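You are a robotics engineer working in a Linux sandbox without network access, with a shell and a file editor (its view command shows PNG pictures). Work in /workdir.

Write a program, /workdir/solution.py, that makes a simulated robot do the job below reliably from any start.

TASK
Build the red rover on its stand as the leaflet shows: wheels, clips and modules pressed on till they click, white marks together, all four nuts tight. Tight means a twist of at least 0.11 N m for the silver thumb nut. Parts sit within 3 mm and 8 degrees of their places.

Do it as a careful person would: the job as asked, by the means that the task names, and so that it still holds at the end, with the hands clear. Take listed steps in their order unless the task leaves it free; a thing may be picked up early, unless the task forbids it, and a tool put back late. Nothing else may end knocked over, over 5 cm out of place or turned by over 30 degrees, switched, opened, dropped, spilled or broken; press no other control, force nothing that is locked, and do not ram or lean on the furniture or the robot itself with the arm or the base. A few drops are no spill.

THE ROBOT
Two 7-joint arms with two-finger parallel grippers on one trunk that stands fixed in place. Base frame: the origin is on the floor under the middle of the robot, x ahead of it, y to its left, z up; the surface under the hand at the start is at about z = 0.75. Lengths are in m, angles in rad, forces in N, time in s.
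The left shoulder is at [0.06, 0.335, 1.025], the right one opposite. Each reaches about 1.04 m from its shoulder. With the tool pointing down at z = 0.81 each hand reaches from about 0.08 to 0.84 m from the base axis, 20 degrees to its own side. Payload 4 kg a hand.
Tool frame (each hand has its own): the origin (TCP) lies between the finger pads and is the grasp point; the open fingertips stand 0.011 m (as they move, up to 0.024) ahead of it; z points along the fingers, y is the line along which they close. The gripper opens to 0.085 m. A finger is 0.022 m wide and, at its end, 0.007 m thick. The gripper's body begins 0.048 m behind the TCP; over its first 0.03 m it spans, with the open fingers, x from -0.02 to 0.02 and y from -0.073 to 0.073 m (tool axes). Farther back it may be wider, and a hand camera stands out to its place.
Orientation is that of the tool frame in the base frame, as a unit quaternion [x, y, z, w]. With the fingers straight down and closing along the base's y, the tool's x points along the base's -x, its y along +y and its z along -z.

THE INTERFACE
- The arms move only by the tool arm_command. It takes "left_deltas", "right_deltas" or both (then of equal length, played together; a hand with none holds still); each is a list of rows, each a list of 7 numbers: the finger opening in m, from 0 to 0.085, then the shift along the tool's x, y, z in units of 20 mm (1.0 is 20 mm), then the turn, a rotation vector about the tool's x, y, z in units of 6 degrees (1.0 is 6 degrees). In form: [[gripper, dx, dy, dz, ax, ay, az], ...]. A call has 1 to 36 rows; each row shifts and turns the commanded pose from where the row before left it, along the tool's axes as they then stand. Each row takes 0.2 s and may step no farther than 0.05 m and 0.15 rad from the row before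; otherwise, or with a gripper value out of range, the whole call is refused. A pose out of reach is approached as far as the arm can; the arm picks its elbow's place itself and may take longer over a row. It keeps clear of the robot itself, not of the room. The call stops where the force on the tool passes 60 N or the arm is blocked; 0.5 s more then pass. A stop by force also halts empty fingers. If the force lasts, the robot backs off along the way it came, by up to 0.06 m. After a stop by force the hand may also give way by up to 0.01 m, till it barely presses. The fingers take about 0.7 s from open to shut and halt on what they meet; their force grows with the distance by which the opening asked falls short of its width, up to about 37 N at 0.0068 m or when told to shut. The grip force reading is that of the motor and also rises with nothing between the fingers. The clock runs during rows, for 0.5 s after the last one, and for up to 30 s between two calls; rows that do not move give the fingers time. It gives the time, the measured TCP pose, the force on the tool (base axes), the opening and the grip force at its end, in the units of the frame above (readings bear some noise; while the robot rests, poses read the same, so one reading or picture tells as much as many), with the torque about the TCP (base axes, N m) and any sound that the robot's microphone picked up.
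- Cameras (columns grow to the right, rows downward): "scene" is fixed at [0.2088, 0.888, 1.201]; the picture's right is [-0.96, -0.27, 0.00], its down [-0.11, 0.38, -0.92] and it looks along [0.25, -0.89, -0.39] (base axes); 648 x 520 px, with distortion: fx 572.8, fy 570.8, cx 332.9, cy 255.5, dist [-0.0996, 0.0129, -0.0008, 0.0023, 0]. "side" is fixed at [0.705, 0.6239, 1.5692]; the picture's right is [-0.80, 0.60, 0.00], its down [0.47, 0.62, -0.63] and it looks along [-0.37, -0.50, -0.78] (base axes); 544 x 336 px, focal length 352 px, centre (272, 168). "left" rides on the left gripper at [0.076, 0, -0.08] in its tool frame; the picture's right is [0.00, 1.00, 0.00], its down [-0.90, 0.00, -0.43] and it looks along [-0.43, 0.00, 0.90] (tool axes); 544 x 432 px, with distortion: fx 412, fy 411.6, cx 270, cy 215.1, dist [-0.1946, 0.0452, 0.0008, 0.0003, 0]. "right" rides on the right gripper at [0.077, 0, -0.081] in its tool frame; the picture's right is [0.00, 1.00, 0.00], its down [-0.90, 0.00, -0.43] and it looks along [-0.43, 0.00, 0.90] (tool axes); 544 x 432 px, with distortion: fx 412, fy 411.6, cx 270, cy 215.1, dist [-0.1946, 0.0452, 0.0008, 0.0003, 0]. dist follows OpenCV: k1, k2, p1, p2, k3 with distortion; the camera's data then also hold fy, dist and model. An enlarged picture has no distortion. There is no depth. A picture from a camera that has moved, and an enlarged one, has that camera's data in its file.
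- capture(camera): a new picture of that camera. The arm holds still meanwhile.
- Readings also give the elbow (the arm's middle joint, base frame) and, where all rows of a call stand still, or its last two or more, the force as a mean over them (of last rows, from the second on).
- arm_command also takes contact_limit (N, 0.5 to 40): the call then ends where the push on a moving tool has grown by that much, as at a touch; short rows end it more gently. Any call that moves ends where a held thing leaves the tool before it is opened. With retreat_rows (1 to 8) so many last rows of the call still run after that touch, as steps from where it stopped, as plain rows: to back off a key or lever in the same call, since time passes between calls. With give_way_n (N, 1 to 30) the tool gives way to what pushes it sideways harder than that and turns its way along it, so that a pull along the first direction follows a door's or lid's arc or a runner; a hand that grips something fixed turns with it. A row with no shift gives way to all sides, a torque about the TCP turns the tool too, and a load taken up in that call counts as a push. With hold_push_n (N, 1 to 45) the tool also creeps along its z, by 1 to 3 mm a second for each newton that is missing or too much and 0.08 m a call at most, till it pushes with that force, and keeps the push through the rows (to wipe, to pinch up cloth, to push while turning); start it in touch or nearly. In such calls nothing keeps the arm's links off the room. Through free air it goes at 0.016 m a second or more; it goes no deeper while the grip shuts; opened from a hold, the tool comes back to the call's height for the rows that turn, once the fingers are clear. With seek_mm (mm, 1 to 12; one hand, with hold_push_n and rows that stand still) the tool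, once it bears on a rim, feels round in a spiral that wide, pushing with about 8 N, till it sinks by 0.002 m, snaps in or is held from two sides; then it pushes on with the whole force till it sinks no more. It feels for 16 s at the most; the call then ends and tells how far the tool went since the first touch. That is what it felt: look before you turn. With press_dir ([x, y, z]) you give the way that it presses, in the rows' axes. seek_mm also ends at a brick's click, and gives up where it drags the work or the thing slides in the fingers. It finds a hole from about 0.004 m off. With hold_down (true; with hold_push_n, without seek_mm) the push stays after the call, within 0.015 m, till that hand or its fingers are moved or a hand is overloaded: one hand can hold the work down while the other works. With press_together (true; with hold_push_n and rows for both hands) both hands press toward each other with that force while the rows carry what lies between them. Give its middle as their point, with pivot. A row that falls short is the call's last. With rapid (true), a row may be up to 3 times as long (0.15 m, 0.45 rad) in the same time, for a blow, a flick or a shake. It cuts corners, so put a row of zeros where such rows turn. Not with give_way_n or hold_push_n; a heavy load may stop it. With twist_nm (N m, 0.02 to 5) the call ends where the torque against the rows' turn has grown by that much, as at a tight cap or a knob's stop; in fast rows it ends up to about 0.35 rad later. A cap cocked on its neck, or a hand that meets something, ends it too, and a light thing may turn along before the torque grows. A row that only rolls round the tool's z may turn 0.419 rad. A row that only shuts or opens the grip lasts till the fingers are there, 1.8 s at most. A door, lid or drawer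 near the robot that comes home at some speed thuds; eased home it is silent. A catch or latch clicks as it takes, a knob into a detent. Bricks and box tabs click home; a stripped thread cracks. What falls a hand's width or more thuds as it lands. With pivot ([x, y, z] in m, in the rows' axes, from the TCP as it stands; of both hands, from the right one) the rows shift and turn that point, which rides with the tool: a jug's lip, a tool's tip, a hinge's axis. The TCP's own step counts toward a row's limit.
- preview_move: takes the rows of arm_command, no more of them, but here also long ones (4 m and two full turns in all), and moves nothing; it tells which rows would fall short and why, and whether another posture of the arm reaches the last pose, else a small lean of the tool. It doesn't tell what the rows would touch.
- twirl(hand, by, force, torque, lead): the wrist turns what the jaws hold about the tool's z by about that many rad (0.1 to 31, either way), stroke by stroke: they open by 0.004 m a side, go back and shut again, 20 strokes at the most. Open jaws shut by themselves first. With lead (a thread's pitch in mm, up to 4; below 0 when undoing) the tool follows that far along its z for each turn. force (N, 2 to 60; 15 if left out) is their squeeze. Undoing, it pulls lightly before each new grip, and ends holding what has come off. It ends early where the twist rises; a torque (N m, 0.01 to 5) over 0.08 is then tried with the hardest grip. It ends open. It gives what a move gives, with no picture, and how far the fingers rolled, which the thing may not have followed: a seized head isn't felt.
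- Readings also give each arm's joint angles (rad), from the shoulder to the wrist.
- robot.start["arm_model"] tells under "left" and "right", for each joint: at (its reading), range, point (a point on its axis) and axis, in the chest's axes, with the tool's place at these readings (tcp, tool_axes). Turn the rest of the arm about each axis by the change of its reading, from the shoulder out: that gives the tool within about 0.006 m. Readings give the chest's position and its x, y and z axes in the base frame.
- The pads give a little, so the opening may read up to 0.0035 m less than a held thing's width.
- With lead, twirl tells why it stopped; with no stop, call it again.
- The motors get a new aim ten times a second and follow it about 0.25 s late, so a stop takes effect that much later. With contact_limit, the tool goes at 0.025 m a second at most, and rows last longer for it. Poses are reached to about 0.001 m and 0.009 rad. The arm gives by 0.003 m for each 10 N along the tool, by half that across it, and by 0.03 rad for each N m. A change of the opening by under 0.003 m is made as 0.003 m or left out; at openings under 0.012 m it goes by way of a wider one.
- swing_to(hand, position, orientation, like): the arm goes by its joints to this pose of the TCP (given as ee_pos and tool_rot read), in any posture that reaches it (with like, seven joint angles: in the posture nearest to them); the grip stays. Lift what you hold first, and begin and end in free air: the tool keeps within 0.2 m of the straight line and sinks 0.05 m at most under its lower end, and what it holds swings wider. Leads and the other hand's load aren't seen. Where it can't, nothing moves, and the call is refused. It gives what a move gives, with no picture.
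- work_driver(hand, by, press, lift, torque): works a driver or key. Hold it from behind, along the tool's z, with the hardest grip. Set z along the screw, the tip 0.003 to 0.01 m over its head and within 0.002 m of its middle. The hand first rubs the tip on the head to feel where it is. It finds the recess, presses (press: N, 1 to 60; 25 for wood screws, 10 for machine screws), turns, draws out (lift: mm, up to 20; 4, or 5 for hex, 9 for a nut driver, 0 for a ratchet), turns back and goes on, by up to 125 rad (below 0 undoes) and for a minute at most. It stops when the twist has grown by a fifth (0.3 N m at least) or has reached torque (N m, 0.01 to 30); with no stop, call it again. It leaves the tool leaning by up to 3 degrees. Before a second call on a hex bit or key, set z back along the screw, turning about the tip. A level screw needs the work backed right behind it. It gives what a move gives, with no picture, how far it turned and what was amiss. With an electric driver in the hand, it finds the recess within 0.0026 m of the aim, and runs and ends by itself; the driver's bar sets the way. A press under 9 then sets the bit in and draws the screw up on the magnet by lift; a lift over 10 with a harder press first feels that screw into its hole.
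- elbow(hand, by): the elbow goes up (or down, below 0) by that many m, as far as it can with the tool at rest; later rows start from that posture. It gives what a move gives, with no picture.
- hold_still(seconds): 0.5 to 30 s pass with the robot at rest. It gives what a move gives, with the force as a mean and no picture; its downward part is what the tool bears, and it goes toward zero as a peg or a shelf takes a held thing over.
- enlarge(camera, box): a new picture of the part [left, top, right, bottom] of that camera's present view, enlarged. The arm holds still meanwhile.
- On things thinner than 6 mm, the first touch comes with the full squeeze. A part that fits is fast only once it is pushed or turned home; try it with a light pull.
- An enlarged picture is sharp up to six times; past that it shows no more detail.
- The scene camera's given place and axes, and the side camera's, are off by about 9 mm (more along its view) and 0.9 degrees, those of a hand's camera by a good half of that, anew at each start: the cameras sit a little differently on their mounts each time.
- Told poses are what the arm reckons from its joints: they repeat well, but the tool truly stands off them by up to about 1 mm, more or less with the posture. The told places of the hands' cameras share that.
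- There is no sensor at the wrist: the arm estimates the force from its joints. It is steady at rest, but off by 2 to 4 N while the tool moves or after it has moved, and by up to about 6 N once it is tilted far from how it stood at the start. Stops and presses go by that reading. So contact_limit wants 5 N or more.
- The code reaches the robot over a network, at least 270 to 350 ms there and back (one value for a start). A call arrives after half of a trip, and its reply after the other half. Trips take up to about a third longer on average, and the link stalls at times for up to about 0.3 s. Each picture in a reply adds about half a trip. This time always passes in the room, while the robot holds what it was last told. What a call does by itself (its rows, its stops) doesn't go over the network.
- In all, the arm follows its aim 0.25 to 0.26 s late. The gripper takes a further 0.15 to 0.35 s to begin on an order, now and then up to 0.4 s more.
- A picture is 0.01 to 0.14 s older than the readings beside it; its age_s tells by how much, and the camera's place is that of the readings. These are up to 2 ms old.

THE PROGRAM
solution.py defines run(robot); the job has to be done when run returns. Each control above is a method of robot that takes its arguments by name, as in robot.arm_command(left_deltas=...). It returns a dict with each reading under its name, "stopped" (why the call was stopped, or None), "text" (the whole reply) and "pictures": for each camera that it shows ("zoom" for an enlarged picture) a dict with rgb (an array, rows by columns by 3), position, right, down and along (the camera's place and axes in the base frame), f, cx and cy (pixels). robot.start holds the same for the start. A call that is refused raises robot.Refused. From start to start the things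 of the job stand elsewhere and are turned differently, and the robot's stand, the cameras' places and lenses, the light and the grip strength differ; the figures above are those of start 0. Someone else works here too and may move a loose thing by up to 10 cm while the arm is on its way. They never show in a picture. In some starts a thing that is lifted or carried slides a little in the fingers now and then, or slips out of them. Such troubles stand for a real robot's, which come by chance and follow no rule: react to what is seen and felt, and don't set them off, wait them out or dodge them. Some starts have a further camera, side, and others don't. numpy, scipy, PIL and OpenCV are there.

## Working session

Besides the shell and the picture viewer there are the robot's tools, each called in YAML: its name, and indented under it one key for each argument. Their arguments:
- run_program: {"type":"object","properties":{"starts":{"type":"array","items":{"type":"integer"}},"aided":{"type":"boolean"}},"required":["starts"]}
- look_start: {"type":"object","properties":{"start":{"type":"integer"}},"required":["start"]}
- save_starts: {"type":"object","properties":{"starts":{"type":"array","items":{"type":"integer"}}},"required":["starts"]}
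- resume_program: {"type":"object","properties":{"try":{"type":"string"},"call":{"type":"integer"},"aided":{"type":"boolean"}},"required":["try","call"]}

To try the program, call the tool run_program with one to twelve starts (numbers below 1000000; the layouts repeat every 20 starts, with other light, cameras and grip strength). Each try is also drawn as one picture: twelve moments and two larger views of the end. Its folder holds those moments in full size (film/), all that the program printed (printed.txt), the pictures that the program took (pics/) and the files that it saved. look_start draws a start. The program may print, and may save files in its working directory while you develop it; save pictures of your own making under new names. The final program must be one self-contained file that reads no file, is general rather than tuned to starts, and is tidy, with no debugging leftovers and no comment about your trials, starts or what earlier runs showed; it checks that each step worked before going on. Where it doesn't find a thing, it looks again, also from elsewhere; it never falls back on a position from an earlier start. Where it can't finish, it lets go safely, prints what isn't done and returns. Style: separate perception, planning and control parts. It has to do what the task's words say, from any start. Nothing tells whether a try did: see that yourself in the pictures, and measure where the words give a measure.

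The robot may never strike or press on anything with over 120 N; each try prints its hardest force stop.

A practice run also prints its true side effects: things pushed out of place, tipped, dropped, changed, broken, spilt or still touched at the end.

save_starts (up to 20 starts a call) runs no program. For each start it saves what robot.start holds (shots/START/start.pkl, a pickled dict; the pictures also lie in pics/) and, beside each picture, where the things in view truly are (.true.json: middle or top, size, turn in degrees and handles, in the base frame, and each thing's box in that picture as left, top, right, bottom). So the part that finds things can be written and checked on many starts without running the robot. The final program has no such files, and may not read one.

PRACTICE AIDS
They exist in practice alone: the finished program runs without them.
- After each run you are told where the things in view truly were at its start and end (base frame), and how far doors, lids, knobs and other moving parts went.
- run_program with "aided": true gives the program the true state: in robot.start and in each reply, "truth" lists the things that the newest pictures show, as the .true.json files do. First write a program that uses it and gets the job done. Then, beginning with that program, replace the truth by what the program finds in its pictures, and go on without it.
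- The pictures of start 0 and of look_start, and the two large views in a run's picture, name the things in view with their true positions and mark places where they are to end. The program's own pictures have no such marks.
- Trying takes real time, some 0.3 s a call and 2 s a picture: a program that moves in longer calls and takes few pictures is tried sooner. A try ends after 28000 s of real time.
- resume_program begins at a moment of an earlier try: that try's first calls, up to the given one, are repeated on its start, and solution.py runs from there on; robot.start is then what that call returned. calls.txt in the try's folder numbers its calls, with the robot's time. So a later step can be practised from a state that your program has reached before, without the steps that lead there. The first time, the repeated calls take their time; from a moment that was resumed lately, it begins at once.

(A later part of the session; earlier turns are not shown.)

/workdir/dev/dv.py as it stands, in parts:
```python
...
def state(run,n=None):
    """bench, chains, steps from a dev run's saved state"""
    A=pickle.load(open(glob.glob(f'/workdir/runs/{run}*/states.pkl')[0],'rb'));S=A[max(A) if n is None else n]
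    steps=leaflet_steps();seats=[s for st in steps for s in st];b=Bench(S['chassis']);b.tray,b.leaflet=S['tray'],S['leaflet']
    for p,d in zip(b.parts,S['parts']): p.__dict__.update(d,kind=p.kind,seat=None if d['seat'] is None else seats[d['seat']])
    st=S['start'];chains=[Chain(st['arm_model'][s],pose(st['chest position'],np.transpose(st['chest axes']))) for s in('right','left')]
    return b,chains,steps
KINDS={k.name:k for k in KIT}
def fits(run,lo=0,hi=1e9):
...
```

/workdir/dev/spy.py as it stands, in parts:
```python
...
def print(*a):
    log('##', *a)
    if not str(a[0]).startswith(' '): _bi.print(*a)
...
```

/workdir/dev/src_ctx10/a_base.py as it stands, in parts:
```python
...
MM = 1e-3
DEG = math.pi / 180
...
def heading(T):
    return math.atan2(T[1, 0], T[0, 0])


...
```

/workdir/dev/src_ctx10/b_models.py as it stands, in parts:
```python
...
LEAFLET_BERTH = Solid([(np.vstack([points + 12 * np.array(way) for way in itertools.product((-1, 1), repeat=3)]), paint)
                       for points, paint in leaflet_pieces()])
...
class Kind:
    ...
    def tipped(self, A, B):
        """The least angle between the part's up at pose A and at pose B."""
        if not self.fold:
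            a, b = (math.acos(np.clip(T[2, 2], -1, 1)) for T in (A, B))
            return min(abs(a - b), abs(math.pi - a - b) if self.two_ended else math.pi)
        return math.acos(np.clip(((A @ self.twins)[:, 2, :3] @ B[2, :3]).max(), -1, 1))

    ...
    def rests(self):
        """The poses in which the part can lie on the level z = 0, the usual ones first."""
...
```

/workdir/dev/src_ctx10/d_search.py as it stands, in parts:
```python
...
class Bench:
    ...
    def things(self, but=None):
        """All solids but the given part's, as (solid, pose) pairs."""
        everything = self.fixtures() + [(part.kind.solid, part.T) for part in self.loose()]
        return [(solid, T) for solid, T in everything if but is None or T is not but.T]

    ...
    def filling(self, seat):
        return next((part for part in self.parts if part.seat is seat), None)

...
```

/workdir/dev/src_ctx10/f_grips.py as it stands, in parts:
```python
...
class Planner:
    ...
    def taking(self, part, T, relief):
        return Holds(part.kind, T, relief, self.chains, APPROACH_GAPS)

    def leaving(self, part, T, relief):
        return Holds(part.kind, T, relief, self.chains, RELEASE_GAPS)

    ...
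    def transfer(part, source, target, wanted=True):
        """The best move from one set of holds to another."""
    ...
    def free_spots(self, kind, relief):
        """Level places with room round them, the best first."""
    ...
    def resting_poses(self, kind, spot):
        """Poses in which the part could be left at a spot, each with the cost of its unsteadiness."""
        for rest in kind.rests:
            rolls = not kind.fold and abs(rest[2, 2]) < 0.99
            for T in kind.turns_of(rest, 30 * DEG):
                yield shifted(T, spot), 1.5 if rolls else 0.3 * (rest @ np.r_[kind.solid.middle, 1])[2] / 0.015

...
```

View /workdir/view/a.png

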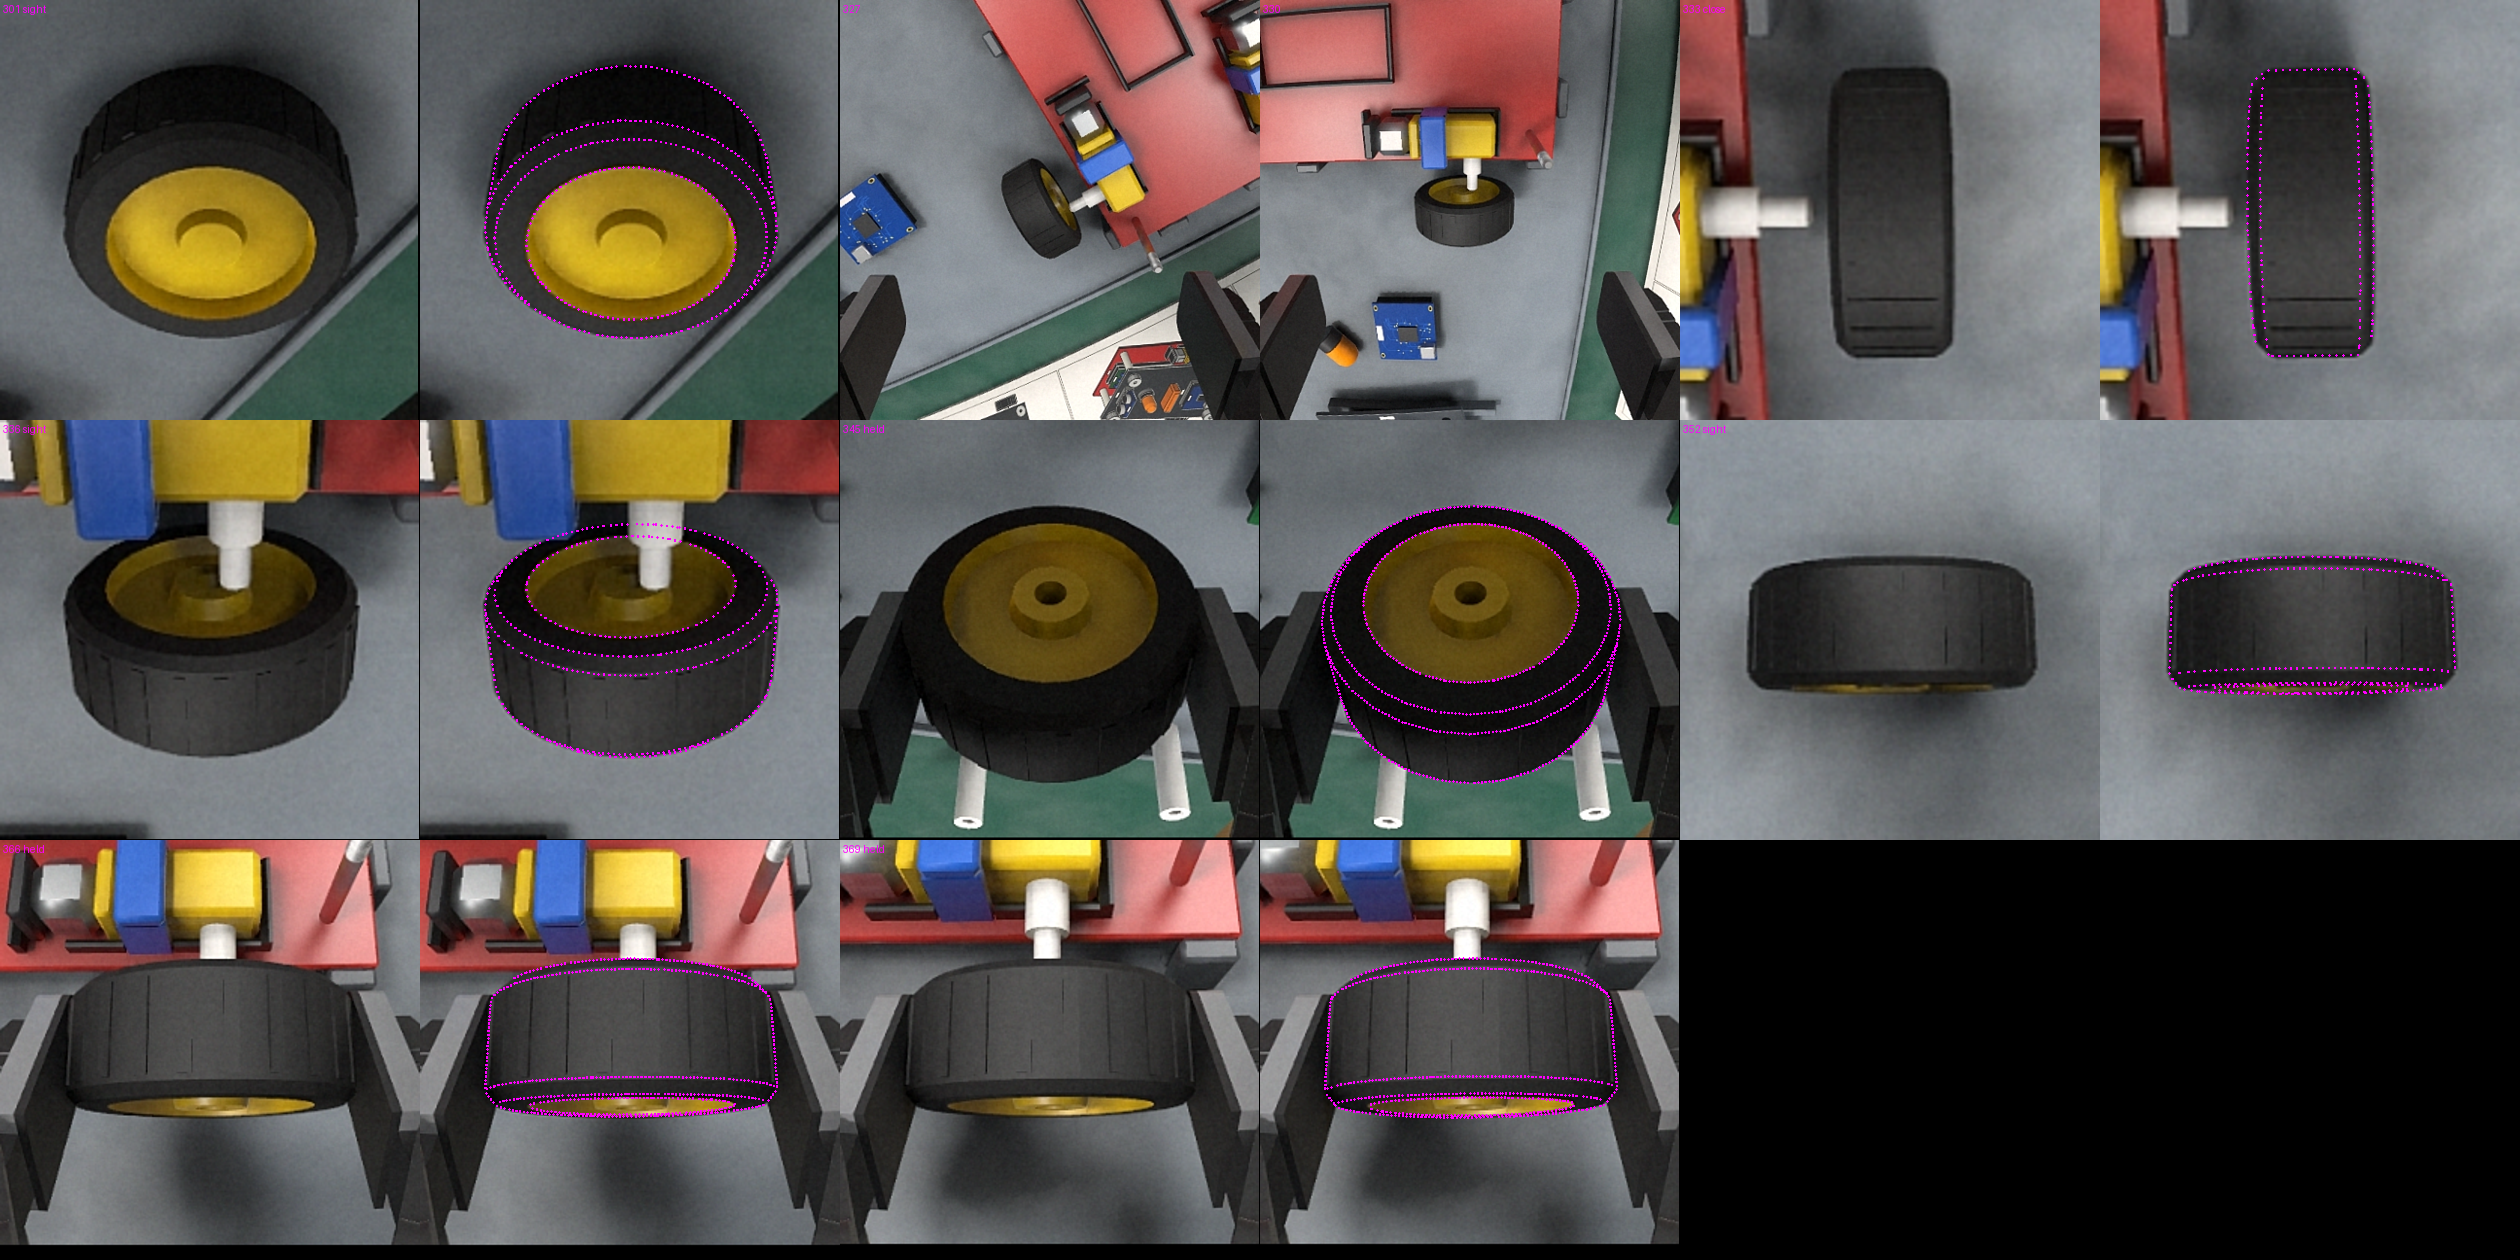

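```bash
cd /workdir/dev; export OMP_NUM_THREADS=1; cat t41.py; for r in 109 110 113; do echo == $r; grep -n "===\|##\|FIT\|find\|close" ../runs/026_start$r/log.txt | cut -c1-200 | grep -A14 "DROP\|left the fingers" | tail -60 | head -42; done
```

```text
from dv import *
run=sys.argv[1];p=np.array(eval(sys.argv[2]))*MM;r=float(sys.argv[3])*MM;ims=[]
F={f[1]:f[2] for f in fits(run,min(map(int,sys.argv[4:])),max(map(int,sys.argv[4:]))) if f[0]=='pic'}
for n in map(int,sys.argv[4:]):
    v=F[n];c=v.project(p);k=r*v.scale(p)
    ims.append(overlay(v,[],(c[0]-k,c[1]-k,c[0]+k,c[1]+k),420/2/k,label=str(n)))
tile(ims,4)
== 109
389:## Trying again: the spacer has left the fingers.
401:   find spacer  near  | 0.31 [489.9 -35.3 775.8] up[ 0. -0.  1.] | 0.22 [467.9 -37.  777. ] up[ 0.1 -0.   1. ] 4s
402:   find spacer any near  | 0.68 [483.5 -35.2 759.8] up[-0.8  0.6  0. ] | 0.67 [639.2  12.1 756.2] up[-0.8  0.6  0. ] 6s
403:   find spacer any near ROVER | 0.69 [483.4 -35.5 759.8] up[-0.9  0.4  0. ] | 0.24 [473.8 -35.2 808.9] up[-0.7  0.3 -0.6] 50s
410:   close spacer 3 0.70 [483.6 -35.2 760.9] up [-0.8  0.6 -0. ] 14s
411:=== spacer seat [-86. -48.   0.] L cost 1.0 w13 open[25. 21.] 0>0 from [474.8 217.2 796.8] to [495.7 -82.3 822.1] (12s)
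432:   FIT spacer True missing 0.5 off [0.7 0.  0.5]
438:=== spacer seat [-86.  48.   0.] R cost 1.5 w13 open[25. 21.] 15^>15^ from [257.6 289.8 791.8] to [ 495.8 -178.3  822.2] (6s)
460:   FIT spacer True missing 0.4 off [-0.3  0.3  0.4]
467:=== spacer seat [ 86. -48.   0.] L cost 0.5 w13 open[25. 21.] 15v>15v from [348.8 139.5 796.8] to [323.7 -82.5 822.2] (19s)
480:## Trying again: the spacer has left the fingers.
490:   find spacer  near  | 0.80 [353.4 -50.3 772. ] up[-0.1  0.7  0.7] | 0.20 [ 407.6 -211.9  775.8] up[ 0. -0.  1.] 3s
491:   find spacer any near  | 0.82 [353.5 -50.3 772.1] up[-0.7  0.3 -0.7] | 0.27 [266.7 -32.  758.3] up[-0.8  0.6  0. ] 7s
492:   find spacer any near ROVER | 0.82 [353.5 -50.3 772.1] up[-0.6  0.4 -0.7] | 0.44 [ 548.3 -220.1  765.3] up[-0.8  0.6 -0. ] 32s
499:   close spacer 3 0.79 [353.6 -50.2 773. ] up [-0.6  0.5 -0.7] 16s
500:=== spacer seat [ 86. -48.   0.] L cost 1.9 w13 open[25. 21.] 11>45v from [357.8 -65.1 787.2] to [323.7 -82.5 822.2] (4s)
527:   FIT spacer True missing 0.0 off [-0.4  0.2  0. ]
536:## Trying again: no way was found to fit the spacer.
544:   find spacer  near  | 0.33 [487.5 -35.1 775.8] up[ 0. -0.  1.] | 0.14 [469.9 -24.6 775.8] up[-0.  0.  1.] 3s
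545:   find spacer any near  | 0.69 [483.5 -35.1 759.5] up[-0.8  0.6  0. ] | 0.28 [603.4  -9.6 774. ] up[-0.8  0.6  0.1] 13s
546:   find spacer any near ROVER | 0.68 [483.6 -35.1 760.1] up[-1.   0.1 -0. ] | 0.20 [506.9 -78.6 820.4] up[0.2 0.1 1. ] 38s
553:   close spacer 3 0.70 [483.7 -35.  761. ] up [-0.8  0.6 -0. ] 10s
554:## Trying again: no way was found to fit the spacer.
562:   find spacer  near  | 0.32 [487.4 -35.1 775.8] up[ 0. -0.  1.] | 0.16 [469.4 -28.  775.8] up[-0. -0.  1.] 2s
563:   find spacer any near  | 0.69 [483.4 -35.2 759.6] up[-0.8  0.6  0. ] | 0.25 [ 492.6 -103.2  790.5] up[-0.8  0.6 -0. ] 13s
== 110
420:## DROP spacer lift [258.1 292.2 850.8]
424:## Trying again: the spacer has left the fingers.
437:   find spacer  near  | 0.70 [258.3 291.7 770.7] up[ 0. -0.  1.] | 0.20 [276.9 170.5 775.1] up[0.  0.1 1. ] 7s
438:   find spacer any near  | 0.70 [258.3 291.7 770.7] up[ 0. -0.  1.] | 0.33 [300.9 405.4 761.3] up[-0.8  0.6 -0. ] 18s
445:   close spacer 3 0.72 [258.2 291.7 770.7] up [-0. -0.  1.] 9s
446:=== spacer seat [-86. -48.   0.] R cost 1.5 w13 open[25. 21.] 15^>15^ from [258.2 291.7 749.7] to [495.8  47.4 780.2] (8s)
468:   FIT spacer True missing 0.9 off [-0.2  0.1  0.9]
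474:=== spacer seat [-86.  48.   0.] L cost 0.9 w13 open[25. 21.] 0>0 from [441.5 455.9 791.7] to [495.9 -48.6 822.2] (4s)
495:   FIT spacer True missing 0.6 off [-0.3 -0.1  0.6]
502:=== spacer seat [ 86. -48.   0.] L cost 1.0 w13 open[25. 21.] 15v>15v from [335.5 393.2 796.8] to [323.8  47.3 822.2] (18s)
530:   FIT spacer True missing -0.3 off [ 0.3 -0.1 -0.3]
539:=== spacer seat [86. 48.  0.] L cost 0.9 w13 open[25. 21.] 0>0 from [560.  324.8 791.8] to [323.9 -48.7 822.3] (11s)
566:   FIT spacer True missing -0.6 off [-0.  -0.2 -0.6]
575:=== deck seat [ 0.  0. 46.] R cost 0.2 w50 open[62. 58.] 15v>15v from [ 338.7 -365.6  771.7] to [409.8  -0.6 826.2] (2s)
599:   FIT deck True missing 0.7 off [ 0.5 -0.2  0.7]
605:=== nut seat [ 86. -48.  46.] L cost 1.5 w22 open[34. 31.] 0>0 from [539.9 264.6 754.9] to [323.8  47.3 826.2] (1s)
--
690:## Trying again: the nut has left the fingers.
700:   find nut  near  | 0.48 [571.9 300.2 756.7] up[-0.  0.  1.] | 0.26 [591.5 250.7 785.8] up[0.4 0.  0.9] 12s
701:   find nut any near  | 0.56 [571.6 300.1 756.8] up[ 0.  0. -1.] | 0.33 [614.1 285.2 760.7] up[-0.4  0.9 -0. ] 49s
710:   close nut 3 0.48 [571.9 300.  756.7] up [-0.  0. -1.] 17s
711:=== nut STAGE L cost 5.6 w22 open[34. 30.] 15v>15v from [296.  385.3 754.8] to [404.7 189.4 754.8] (3s)
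728:=== nut seat [-86. -48.  46.] L cost 1.9 w22 open[34. 31.] 0>0 from [404.4 189.3 755.2] to [495.8  47.4 826.2] (0s)
751:   FIT nut True missing 5.8 off [ 0.5 -0.3  5.8]
754:## Trying again: no way was found to fit the nut.
763:   find nut  near  | 0.44 [571.4 300.  756.8] up[-0. -0.  1.] | 0.22 [537.6 408.8 761.8] up[-0. -0.  1.] 6s
764:   find nut any near  | 0.52 [571.6 300.2 756.8] up[ 0. -0. -1.] | 0.26 [556.1 308.8 761.1] up[-0.4  0.9 -0.2] 15s
773:   close nut 3 0.47 [571.6 300.  756.7] up [-0. -0. -1.] 12s
774:## Trying again: no way was found to fit the nut.
782:   find nut  near  | 0.41 [571.7 299.9 756.8] up[-0. -0.  1.] | 0.21 [552.7 292.6 763.9] up[-0.4 -0.   0.9] 9s
783:   find nut any near  | 0.52 [571.6 299.8 756.8] up[ 0. -0. -1.] | 0.29 [549.4 229.7 763.1] up[-0.4  0.9  0. ] 22s
792:   close nut 3 0.45 [571.7 299.9 756.6] up [-0.  0. -1.] 9s
== 113
69:## DROP motor mid [483.6  34.4 839.1]
73:## Trying again: the motor has left the fingers.
83:   find motor  near  | 0.58 [471.6  38.4 774.3] up[0. 0. 1.] 6s
84:   find motor any near  | 0.58 [471.6  38.4 774.3] up[0. 0. 1.] 8s
85:   find motor any near ROVER | 0.14 [ 492.  -131.7  848.3] up[ 0.8  0.  -0.5] | 0.09 [ 446.9 -175.6  784.2] up[ 0.9 -0.  -0.4] 93s
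92:   close motor 3 0.62 [471.5  38.6 774.2] up [ 0. -0.  1.] 65s
93:=== motor seat [-33.5  46.   11.2] R cost 4.5 w65 open[77. 70.] 30^>60v from [471.5  38.6 764.2] to [ 443.4 -125.7  791.5] (1s)
118:   FIT motor True missing -0.4 off [ 0.9  0.1 -0.4]
124:=== motor STAGE R cost 7.5 w22 open[34.4 30.4] 0>0 from [ 495.5 -241.4  764.5] to [ 515.7 -579.6  759.4] (49s)
143:=== motor seat [-33.5 -46.   11.2] R cost 4.1 w65 open[77. 70.] 60^>30v from [ 516.  -579.7  761.7] to [443.3 -33.7 791.5] (0s)
168:   FIT motor True missing -0.0 off [ 0.2  0.1 -0. ]
174:=== clip STAGE L cost 6.2 w26 open[37.6 33.6] 30v>60^ from [465.3  81.6 760.9] to [634.4 210.6 749.9] (29s)
194:=== clip seat [-36. -46.   0.] L cost 0.8 w26 open[37.6 33.6] 0>0 from [634.3 209.8 749.9] to [445.8 -33.7 780.3] (1s)
220:   FIT clip True missing 0.4 off [ 0.2 -0.1  0.4]
226:=== clip STAGE R cost 4.5 w26 open[37.6 33.6] 0>0 from [510.3  16.4 760.9] to [486.7  97.3 760.9] (34s)
245:=== clip STAGE L cost 6.3 w26 open[37.6 33.6] 30v>60^ from [486.8  97.  760.7] to [634.4 210.6 749.9] (3s)
259:## DROP clip end [633.9 210.8 809.4]
263:## Trying again: the clip has left the fingers.
272:   find clip  near  | 0.59 [660.9 216.9 763.9] up[-0. -0.  1.] | 0.16 [662.3 209.2 755.9] up[ 1. -0.  0.] 3s
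273:   find clip any near  | 0.74 [661.2 216.9 762.6] up[-0. -1. -0.] 3s
282:   close clip 3 0.65 [661.  216.9 762.6] up [ 0. -1. -0.] 30s
283:=== clip STAGE L cost 7.4 w12 open[24. 20.] 0>0 from [647.8 212.3 762.6] to [634.4 196.6 762.7] (3s)
294:## DROP clip end [634.4 210.8 807.7]
298:## Trying again: the clip has left the fingers.
307:   find clip  near  | 0.44 [635.  236.2 763.9] up[-0.  0.  1.] | 0.21 [627.1 236.5 755.9] up[ 1. -0.  0.] 2s
308:   find clip any near  | 0.63 [634.9 236.6 763.8] up[-0.  0. -1.] 2s
315:   close clip 3 0.65 [634.8 236.6 763.8] up [-0.  0. -1.] 19s
316:## Trying again: no way was found to fit the clip.
324:   find clip  near  | 0.42 [634.9 235.9 763.9] up[0. 0. 1.] 3s
325:   find clip any near  | 0.65 [634.8 236.4 763.8] up[-0. -0. -1.] 5s
332:   close clip 3 0.66 [634.7 236.6 763.8] up [ 0. -0. -1.] 24s
333:## Trying again: no way was found to fit the clip.
341:   find clip  near  | 0.44 [634.8 236.  763.9] up[0. 0. 1.] 1s
342:   find clip any near  | 0.65 [634.9 236.5 763.9] up[ 0.  0. -1.] 1s
349:   close clip 3 0.64 [634.7 236.5 763.8] up [-0.  0. -1.] 17s
350:## Trying again: no way was found to fit the clip.
358:   find clip  near  | 0.44 [634.9 236.4 763.9] up[ 0. -0.  1.] 3s
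359:   find clip any near  | 0.65 [634.8 236.6 763.9] up[ 0.  0. -1.] 4s
```

```bash
cd /workdir/dev; export OMP_NUM_THREADS=1; cat t15.py; cat > t50.py <<'E'
"""t50.py run kindname x,y,z up [n]: planner diagnosis for a part lying so"""
from t15 import *
b,chains,steps=state(sys.argv[1]);P=Planner(b,chains);kind=KINDS[sys.argv[2]]
part=next(p for p in b.parts if p.kind is kind and not p.seat)
print([ (p.kind.name,None if p.T is None else np.round(p.middle/MM)) for p in b.parts if not p.seat])
F=[f for f in fits(sys.argv[1]) if f[0]=='close' and f[3] and f[3][-1][0] is kind]
part.T=F[-1][3][-1][1];print(part.T, part.middle)
print('rests',[np.round(r[2,:3],2) for r in kind.rests])
seats=[s for st in steps for s in st if s.kind is kind and not b.filling(s)]
relief=P.relief([*b.things(but=part),(LEAFLET_BERTH,b.leaflet)])
src=P.taking(part,part.T,relief);print('choice',src.choice)
for g in np.flatnonzero(src.shortlist):
    c=src.costs[:,:,g];tw=c.min(0).argmin();print('  ',src.grips.families[g],np.round(src.grips.widths[g]/MM),np.round(src.tools[tw,g][:3,2],2),np.round(c.min(1),2))
print('spots',[np.round(s/MM) for s in P.free_spots(kind,relief)])
for spot in P.free_spots(kind,relief)[:3]:
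    for T,u in P.resting_poses(kind,spot):
        m=P.transfer(part,src,P.leaving(part,T,relief),src.shortlist)
        if m.cost<np.inf: print(np.round(spot/MM),np.round(T[2,:3],2),round(heading(T)/DEG),round(m.cost,1),round(kind.tipped(T,kind.rests[0])/DEG),round(kind.tipped(part.T,kind.rests[0])/DEG))
E
python3 t50.py 026_start110 nut | head -70; python3 t50.py 026_start113 clip | head -90
```

```text
"""offline planning of the whole build on the detected poses"""
from dv import *
def bench_of(n):
    F=pickle.load(open(f'/workdir/dev/seen{n}.pkl','rb'));b=Bench(F[-1])
    for p,T in zip(b.parts,F): p.T=T
    b.leaflet=F[-2]
    st=pickle.load(open(f'/workdir/shots/{n%20}/start.pkl','rb'))
    chains=[Chain(st['arm_model'][s],pose(st['chest position'],np.transpose(st['chest axes']))) for s in('right','left')]
    return b,chains
def tl(T): return '%.0f'%(math.acos(min(1,-T[2,2]))/DEG)+('^' if T[2,0]>.1 else 'v' if T[2,0]<-.1 else '')
def parkpose(ch): return pose([0.3,0.55*ch.side,1.1],upright_tool((-100 if ch.side>0 else -170)*DEG))
def routes(b,P,m):
    ch,hc=P.chains[m.hand],P.chains[1-m.hand];out=[];name=m.part.kind.name[:5]
    def way(c,A,B,rel,w,load=None): return route(c,A,c.solve(A)[0][0],B,rel,w,load)
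    A=m.start@m.grip;rel=P.relief(b.things())
    if not way(ch,parkpose(ch),shifted(A,HOVER*Z),rel,.085): out.append('NOPICK '+name)
    things=b.things(but=m.part);rel=P.relief(things);load=apply(inv(m.grip),m.part.kind.solid.skin(5*MM));tool=m.goal@m.grip
    B=shifted(tool,.04*Z) if not m.seat else shifted(tool,.03*Z-b.chassis[:3,:3]@m.seat.way*(RUN_UP+m.seat.depth))
    if not way(ch,A,B,rel,m.width,load): out.append('NOCARRY '+name)
    if not way(ch,shifted(tool,HOVER*Z),parkpose(ch),P.relief(things+[(m.part.kind.solid,m.goal)]),.085): out.append('NOPARK '+name)
    if m.seat and m.seat.steadied:
        hand=hand_solids(m.width,B)+hand_solids(m.width,tool);T=(P.holding_poses(hc,hand)+[None])[0]
        if T is None: out.append('NOHOLD '+name)
        else:
            rel=P.relief(things+hand)
            if not way(hc,parkpose(hc),shifted(T,HOVER*Z),rel,0): out.append('NOHOLDWAY '+name)
            if not way(hc,shifted(T,HOVER*Z),parkpose(hc),rel,0): out.append('NOHOLDBACK '+name)
    return out
def fill(b,P,step,out,brief=True):
    for k in range(12):
        seats=[s for s in step if not b.filling(s)]
        if not seats: return True
        t=time.time();m=P.next_move(seats)
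        if m.cost==math.inf:
            out.append('FAIL '+seats[0].kind.name)
            p=next(p for p in b.loose() if p.kind is seats[0].kind);p.T,p.seat=b.place_of(seats[0]),seats[0];continue
        if not brief or m.cost>4.5 or not m.seat: out.append(f"{m.part.kind.name[:5]}{'' if m.seat else '*'} {'RL'[m.hand]} {m.cost:.1f} w{m.width/MM:.0f} {tl(m.start@m.grip)}>{tl(m.goal@m.grip)}"+(f" ({time.time()-t:.0f}s)" if time.time()-t>8 else ''))
        out+=routes(b,P,m)
        m.part.T,m.part.seat=(b.place_of(m.seat) if m.seat else m.goal),m.seat
    out.append('LOOP')
if __name__=='__main__':
  for n in map(int,sys.argv[1:]):
    b,chains=bench_of(n);P=Planner(b,chains);out=[];t0=time.time()
    for step in leaflet_steps(): fill(b,P,step,out)
    print(n,'%.0fs'%(time.time()-t0),' | '.join(out),flush=True)
  import resource;print('peak',resource.getrusage(resource.RUSAGE_SELF).ru_maxrss/1e3)
[('controller', array([ 415., -201.,  764.])), ('sonar', array([278.,  18., 769.])), ('beacon', array([ 453., -135.,  765.])), ('nut', array([572., 300., 757.]))]
[[-1.    -0.011  0.     0.572]
 [-0.011  1.    -0.     0.3  ]
 [-0.    -0.    -1.     0.764]
 [ 0.     0.     0.     1.   ]] [0.572 0.3   0.757]
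rests [array([0., 0., 1.]), array([ 0.,  0., -1.]), array([ 0.66, -0.27,  0.7 ]), array([-0.38,  0.92,  0.  ])]
choice 0
spots [array([405., 189., 755.]), array([ 635., -231.,  750.]), array([ 345., -171.,  755.]), array([ 495., -181.,  755.]), array([ 405., -501.,  750.]), array([405., 499., 750.]), array([635., 379., 750.])]
[('deck', array([ 347., -487.,  775.])), ('wheel', array([ 334., -254.,  766.])), ('wheel', array([313.,  51., 766.])), ('battery', array([412., 149., 766.])), ('controller', array([ 432., -296.,  764.])), ('line sensor', array([325., 155., 764.])), ('sonar', array([ 435., -208.,  763.])), ('beacon', array([ 495., -312.,  772.])), ('clip', array([635., 237., 764.])), ('spacer', array([289., 396., 771.])), ('spacer', array([281., 184., 776.])), ('spacer', array([381., 356., 771.])), ('spacer', array([448., 329., 776.])), ('nut', array([491., 325., 762.])), ('nut', array([531., 302., 762.])), ('nut', array([260., 277., 757.])), ('nut', array([353., 304., 762.]))]
[[-1.     0.002 -0.     0.635]
 [ 0.002  1.    -0.     0.237]
 [ 0.    -0.    -1.     0.778]
 [ 0.     0.     0.     1.   ]] [0.635 0.237 0.764]
rests [array([1., 0., 0.]), array([0., 0., 1.]), array([ 0.,  0., -1.]), array([-0., -1.,  0.])]
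choice 16
   5 26.0 [ 0.87 -0.   -0.5 ] [1.84  inf]
   5 26.0 [ 0.87 -0.   -0.5 ] [1.84  inf]
   5 26.0 [ 0.87 -0.   -0.5 ] [1.84  inf]
   5 26.0 [ 0.87 -0.   -0.5 ] [1.84  inf]
   7 26.0 [ 0.71 -0.   -0.71] [1.21  inf]
   6 26.0 [ 0.71 -0.   -0.71] [1.21 1.44]
   6 26.0 [ 0.71 -0.   -0.71] [1.38 1.61]
   7 26.0 [ 0.71 -0.   -0.71] [1.21  inf]
   7 26.0 [ 0.71 -0.   -0.71] [1.38  inf]
   6 26.0 [ 0.71 -0.   -0.71] [1.38 1.61]
   7 26.0 [ 0.71 -0.   -0.71] [1.21  inf]
   6 26.0 [ 0.71 -0.   -0.71] [1.38 1.61]
   8 26.0 [ 0.5  -0.   -0.87] [1.06  inf]
   9 26.0 [ 0.5  -0.   -0.87] [1.06  inf]
   8 26.0 [ 0.5  -0.   -0.87] [1.06  inf]
   9 26.0 [ 0.5  -0.   -0.87] [1.06  inf]
   8 26.0 [ 0.5  -0.   -0.87] [1.23  inf]
   9 26.0 [ 0.5  -0.   -0.87] [1.23  inf]
   8 26.0 [ 0.5  -0.   -0.87] [1.06  inf]
   9 26.0 [ 0.5  -0.   -0.87] [1.06  inf]
   10 26.0 [-0.26  0.   -0.97] [ inf 0.26]
   10 26.0 [-0.26  0.   -0.97] [ inf 0.26]
   11 26.0 [ 0.26 -0.   -0.97] [ inf 0.35]
   10 26.0 [-0.26  0.   -0.97] [ inf 0.26]
   11 26.0 [ 0.26 -0.   -0.97] [ inf 0.35]
   11 26.0 [ 0.26 -0.   -0.97] [ inf 0.35]
   10 26.0 [-0.26  0.   -0.97] [ inf 0.43]
   11 26.0 [ 0.26 -0.   -0.97] [ inf 0.52]
   12 26.0 [-0. -0. -1.] [inf  0.]
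   13 26.0 [-0. -0. -1.] [inf  0.]
   12 26.0 [-0. -0. -1.] [ inf 0.08]
   13 26.0 [-0. -0. -1.] [ inf 0.08]
   12 26.0 [-0. -0. -1.] [ inf 0.08]
   13 26.0 [-0. -0. -1.] [ inf 0.08]
   12 26.0 [-0. -0. -1.] [ inf 0.08]
   13 26.0 [-0. -0. -1.] [ inf 0.08]
   14 26.0 [ 0.26 -0.   -0.97] [ inf 0.31]
   15 26.0 [-0.26  0.   -0.97] [inf 0.2]
   14 26.0 [ 0.26 -0.   -0.97] [ inf 0.31]
   15 26.0 [-0.26  0.   -0.97] [inf 0.2]
   15 26.0 [-0.26  0.   -0.97] [inf 0.2]
   14 26.0 [ 0.26 -0.   -0.97] [ inf 0.31]
   14 26.0 [ 0.26 -0.   -0.97] [ inf 0.48]
   15 26.0 [-0.26  0.   -0.97] [ inf 0.37]
   16 26.0 [ 0.5  -0.   -0.87] [1.21  inf]
   17 26.0 [ 0.5  -0.   -0.87] [1.21  inf]
   16 26.0 [ 0.5  -0.   -0.87] [1.21  inf]
   17 26.0 [ 0.5  -0.   -0.87] [1.21  inf]
   16 26.0 [ 0.5  -0.   -0.87] [1.21  inf]
   17 26.0 [ 0.5  -0.   -0.87] [1.21  inf]
   16 26.0 [ 0.5  -0.   -0.87] [1.38  inf]
   17 26.0 [ 0.5  -0.   -0.87] [1.38  inf]
   19 26.0 [ 0.71 -0.   -0.71] [1.21 1.39]
   18 26.0 [ 0.71 -0.   -0.71] [1.21  inf]
   18 26.0 [ 0.71 -0.   -0.71] [1.21  inf]
   19 26.0 [ 0.71 -0.   -0.71] [1.38 1.56]
   18 26.0 [ 0.71 -0.   -0.71] [1.21  inf]
   19 26.0 [ 0.71 -0.   -0.71] [1.38 1.56]
   18 26.0 [ 0.71 -0.   -0.71] [1.38  inf]
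   19 26.0 [ 0.71 -0.   -0.71] [1.38 1.56]
   20 26.0 [ 0.87 -0.   -0.5 ] [1.84  inf]
   20 26.0 [ 0.87 -0.   -0.5 ] [1.84  inf]
   20 26.0 [ 0.87 -0.   -0.5 ] [1.84  inf]
   20 26.0 [ 0.87 -0.   -0.5 ] [1.84  inf]
spots [array([634., 211., 750.]), array([475.,  90., 755.]), array([ 495., -240.,  755.]), array([ 635., -399.,  750.]), array([385.,  90., 755.]), array([454., 420., 750.]), array([394., 240., 755.])]
[634. 211. 750.] [ 0.  0. -1.] 180 0.2 90 90
[634. 211. 750.] [ 0.  0. -1.] -150 0.2 90 90
[634. 211. 750.] [ 0.  0. -1.] -120 0.2 90 90
[634. 211. 750.] [ 0.  0. -1.] -90 0.2 90 90
[634. 211. 750.] [ 0.  0. -1.] -60 0.2 90 90
[634. 211. 750.] [ 0.  0. -1.] -30 0.7 90 90
[475.  90. 755.] [ 0.  0. -1.] 180 0.2 90 90
[475.  90. 755.] [ 0.  0. -1.] -150 0.2 90 90
[475.  90. 755.] [ 0.  0. -1.] -120 0.2 90 90
[475.  90. 755.] [ 0.  0. -1.] -90 0.2 90 90
[475.  90. 755.] [ 0.  0. -1.] -60 0.2 90 90
[475.  90. 755.] [ 0.  0. -1.] -30 0.2 90 90
[ 495. -240.  755.] [ 0.  0. -1.] 180 1.1 90 90
[ 495. -240.  755.] [ 0.  0. -1.] -150 2.3 90 90
[ 495. -240.  755.] [ 0.  0. -1.] -120 1.0 90 90
[ 495. -240.  755.] [ 0.  0. -1.] -90 0.9 90 90
[ 495. -240.  755.] [ 0.  0. -1.] -60 1.0 90 90
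[ 495. -240.  755.] [ 0.  0. -1.] -30 1.1 90 90
```

```bash
cd /workdir/dev; export OMP_NUM_THREADS=1; grep -n "captu" ../runs/026_start110/log.txt | sed -n '/^7[56]/p;/^77[0-3]/p' | cut -c1-40; grep -n "captu" ../runs/026_start109/log.txt | sed -n '/^5[45]/p' | cut -c1-40;  grep -n "captu" ../runs/026_start108/log.txt | sed -n '/^6[67]/p' | cut -c1-40; sed -n 1,232p ../src/a_base.py | grep -n "def \|class "
```

```text
75:83 captu R pic24   
757:636 captu L pic105   
759:639 captu L pic106   
761:642 captu L pic107   
766:645 captu L pic108   
768:648 captu L pic109   
772:653 captu L pic110   
540:463 captu L pic85   
542:466 captu L pic86   
548:469 captu L pic87   
550:472 captu L pic88   
552:475 captu L pic89   
556:478 captu L pic90   
558:481 captu L pic91   
660:610 captu L pic122   
662:613 captu L pic123   
668:616 captu L pic124   
670:619 captu L pic125   
672:622 captu L pic126   
676:626 captu R pic127   
678:629 captu R pic128   
23:def unit(v):
28:def rot(vector):
33:def rotvec(matrix):
37:def pose(position=(0, 0, 0), rotation=None):
45:def turn(vector):
49:def inv(T):
53:def apply(T, points):
57:def shifted(T, offset):
61:def nudged(T, twist):
66:def twist_between(A, B):
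71:def gap_between(A, B):
77:def heading(T):
81:def wrap(angle):
85:def cross(a, b):
90:def box(x, y, z, paint, bevel=0.0):
100:def lathe(profile, paint, at=(0, 0, 0), axis=2, sides=24):
107:def disc(radius, span, paint, **placing):
111:def wall(axis, inner, outer, span, height, lead, paint, foot=0.0):
119:def socket(middle, half_x, half_y, thick, height, lead, paint):
130:class Solid:
135:    def __init__(self, pieces):
161:    def cast(self, eye, rays):
174:    def distance(self, points):
180:    def wire(self):
188:    def skin(self, spacing):
199:    def tops(self, T, xs, ys):
212:    def box_distance(self, points):
216:    def box_gap(self, other, T):
222:def clearance(a, Ta, b, Tb, far):
```

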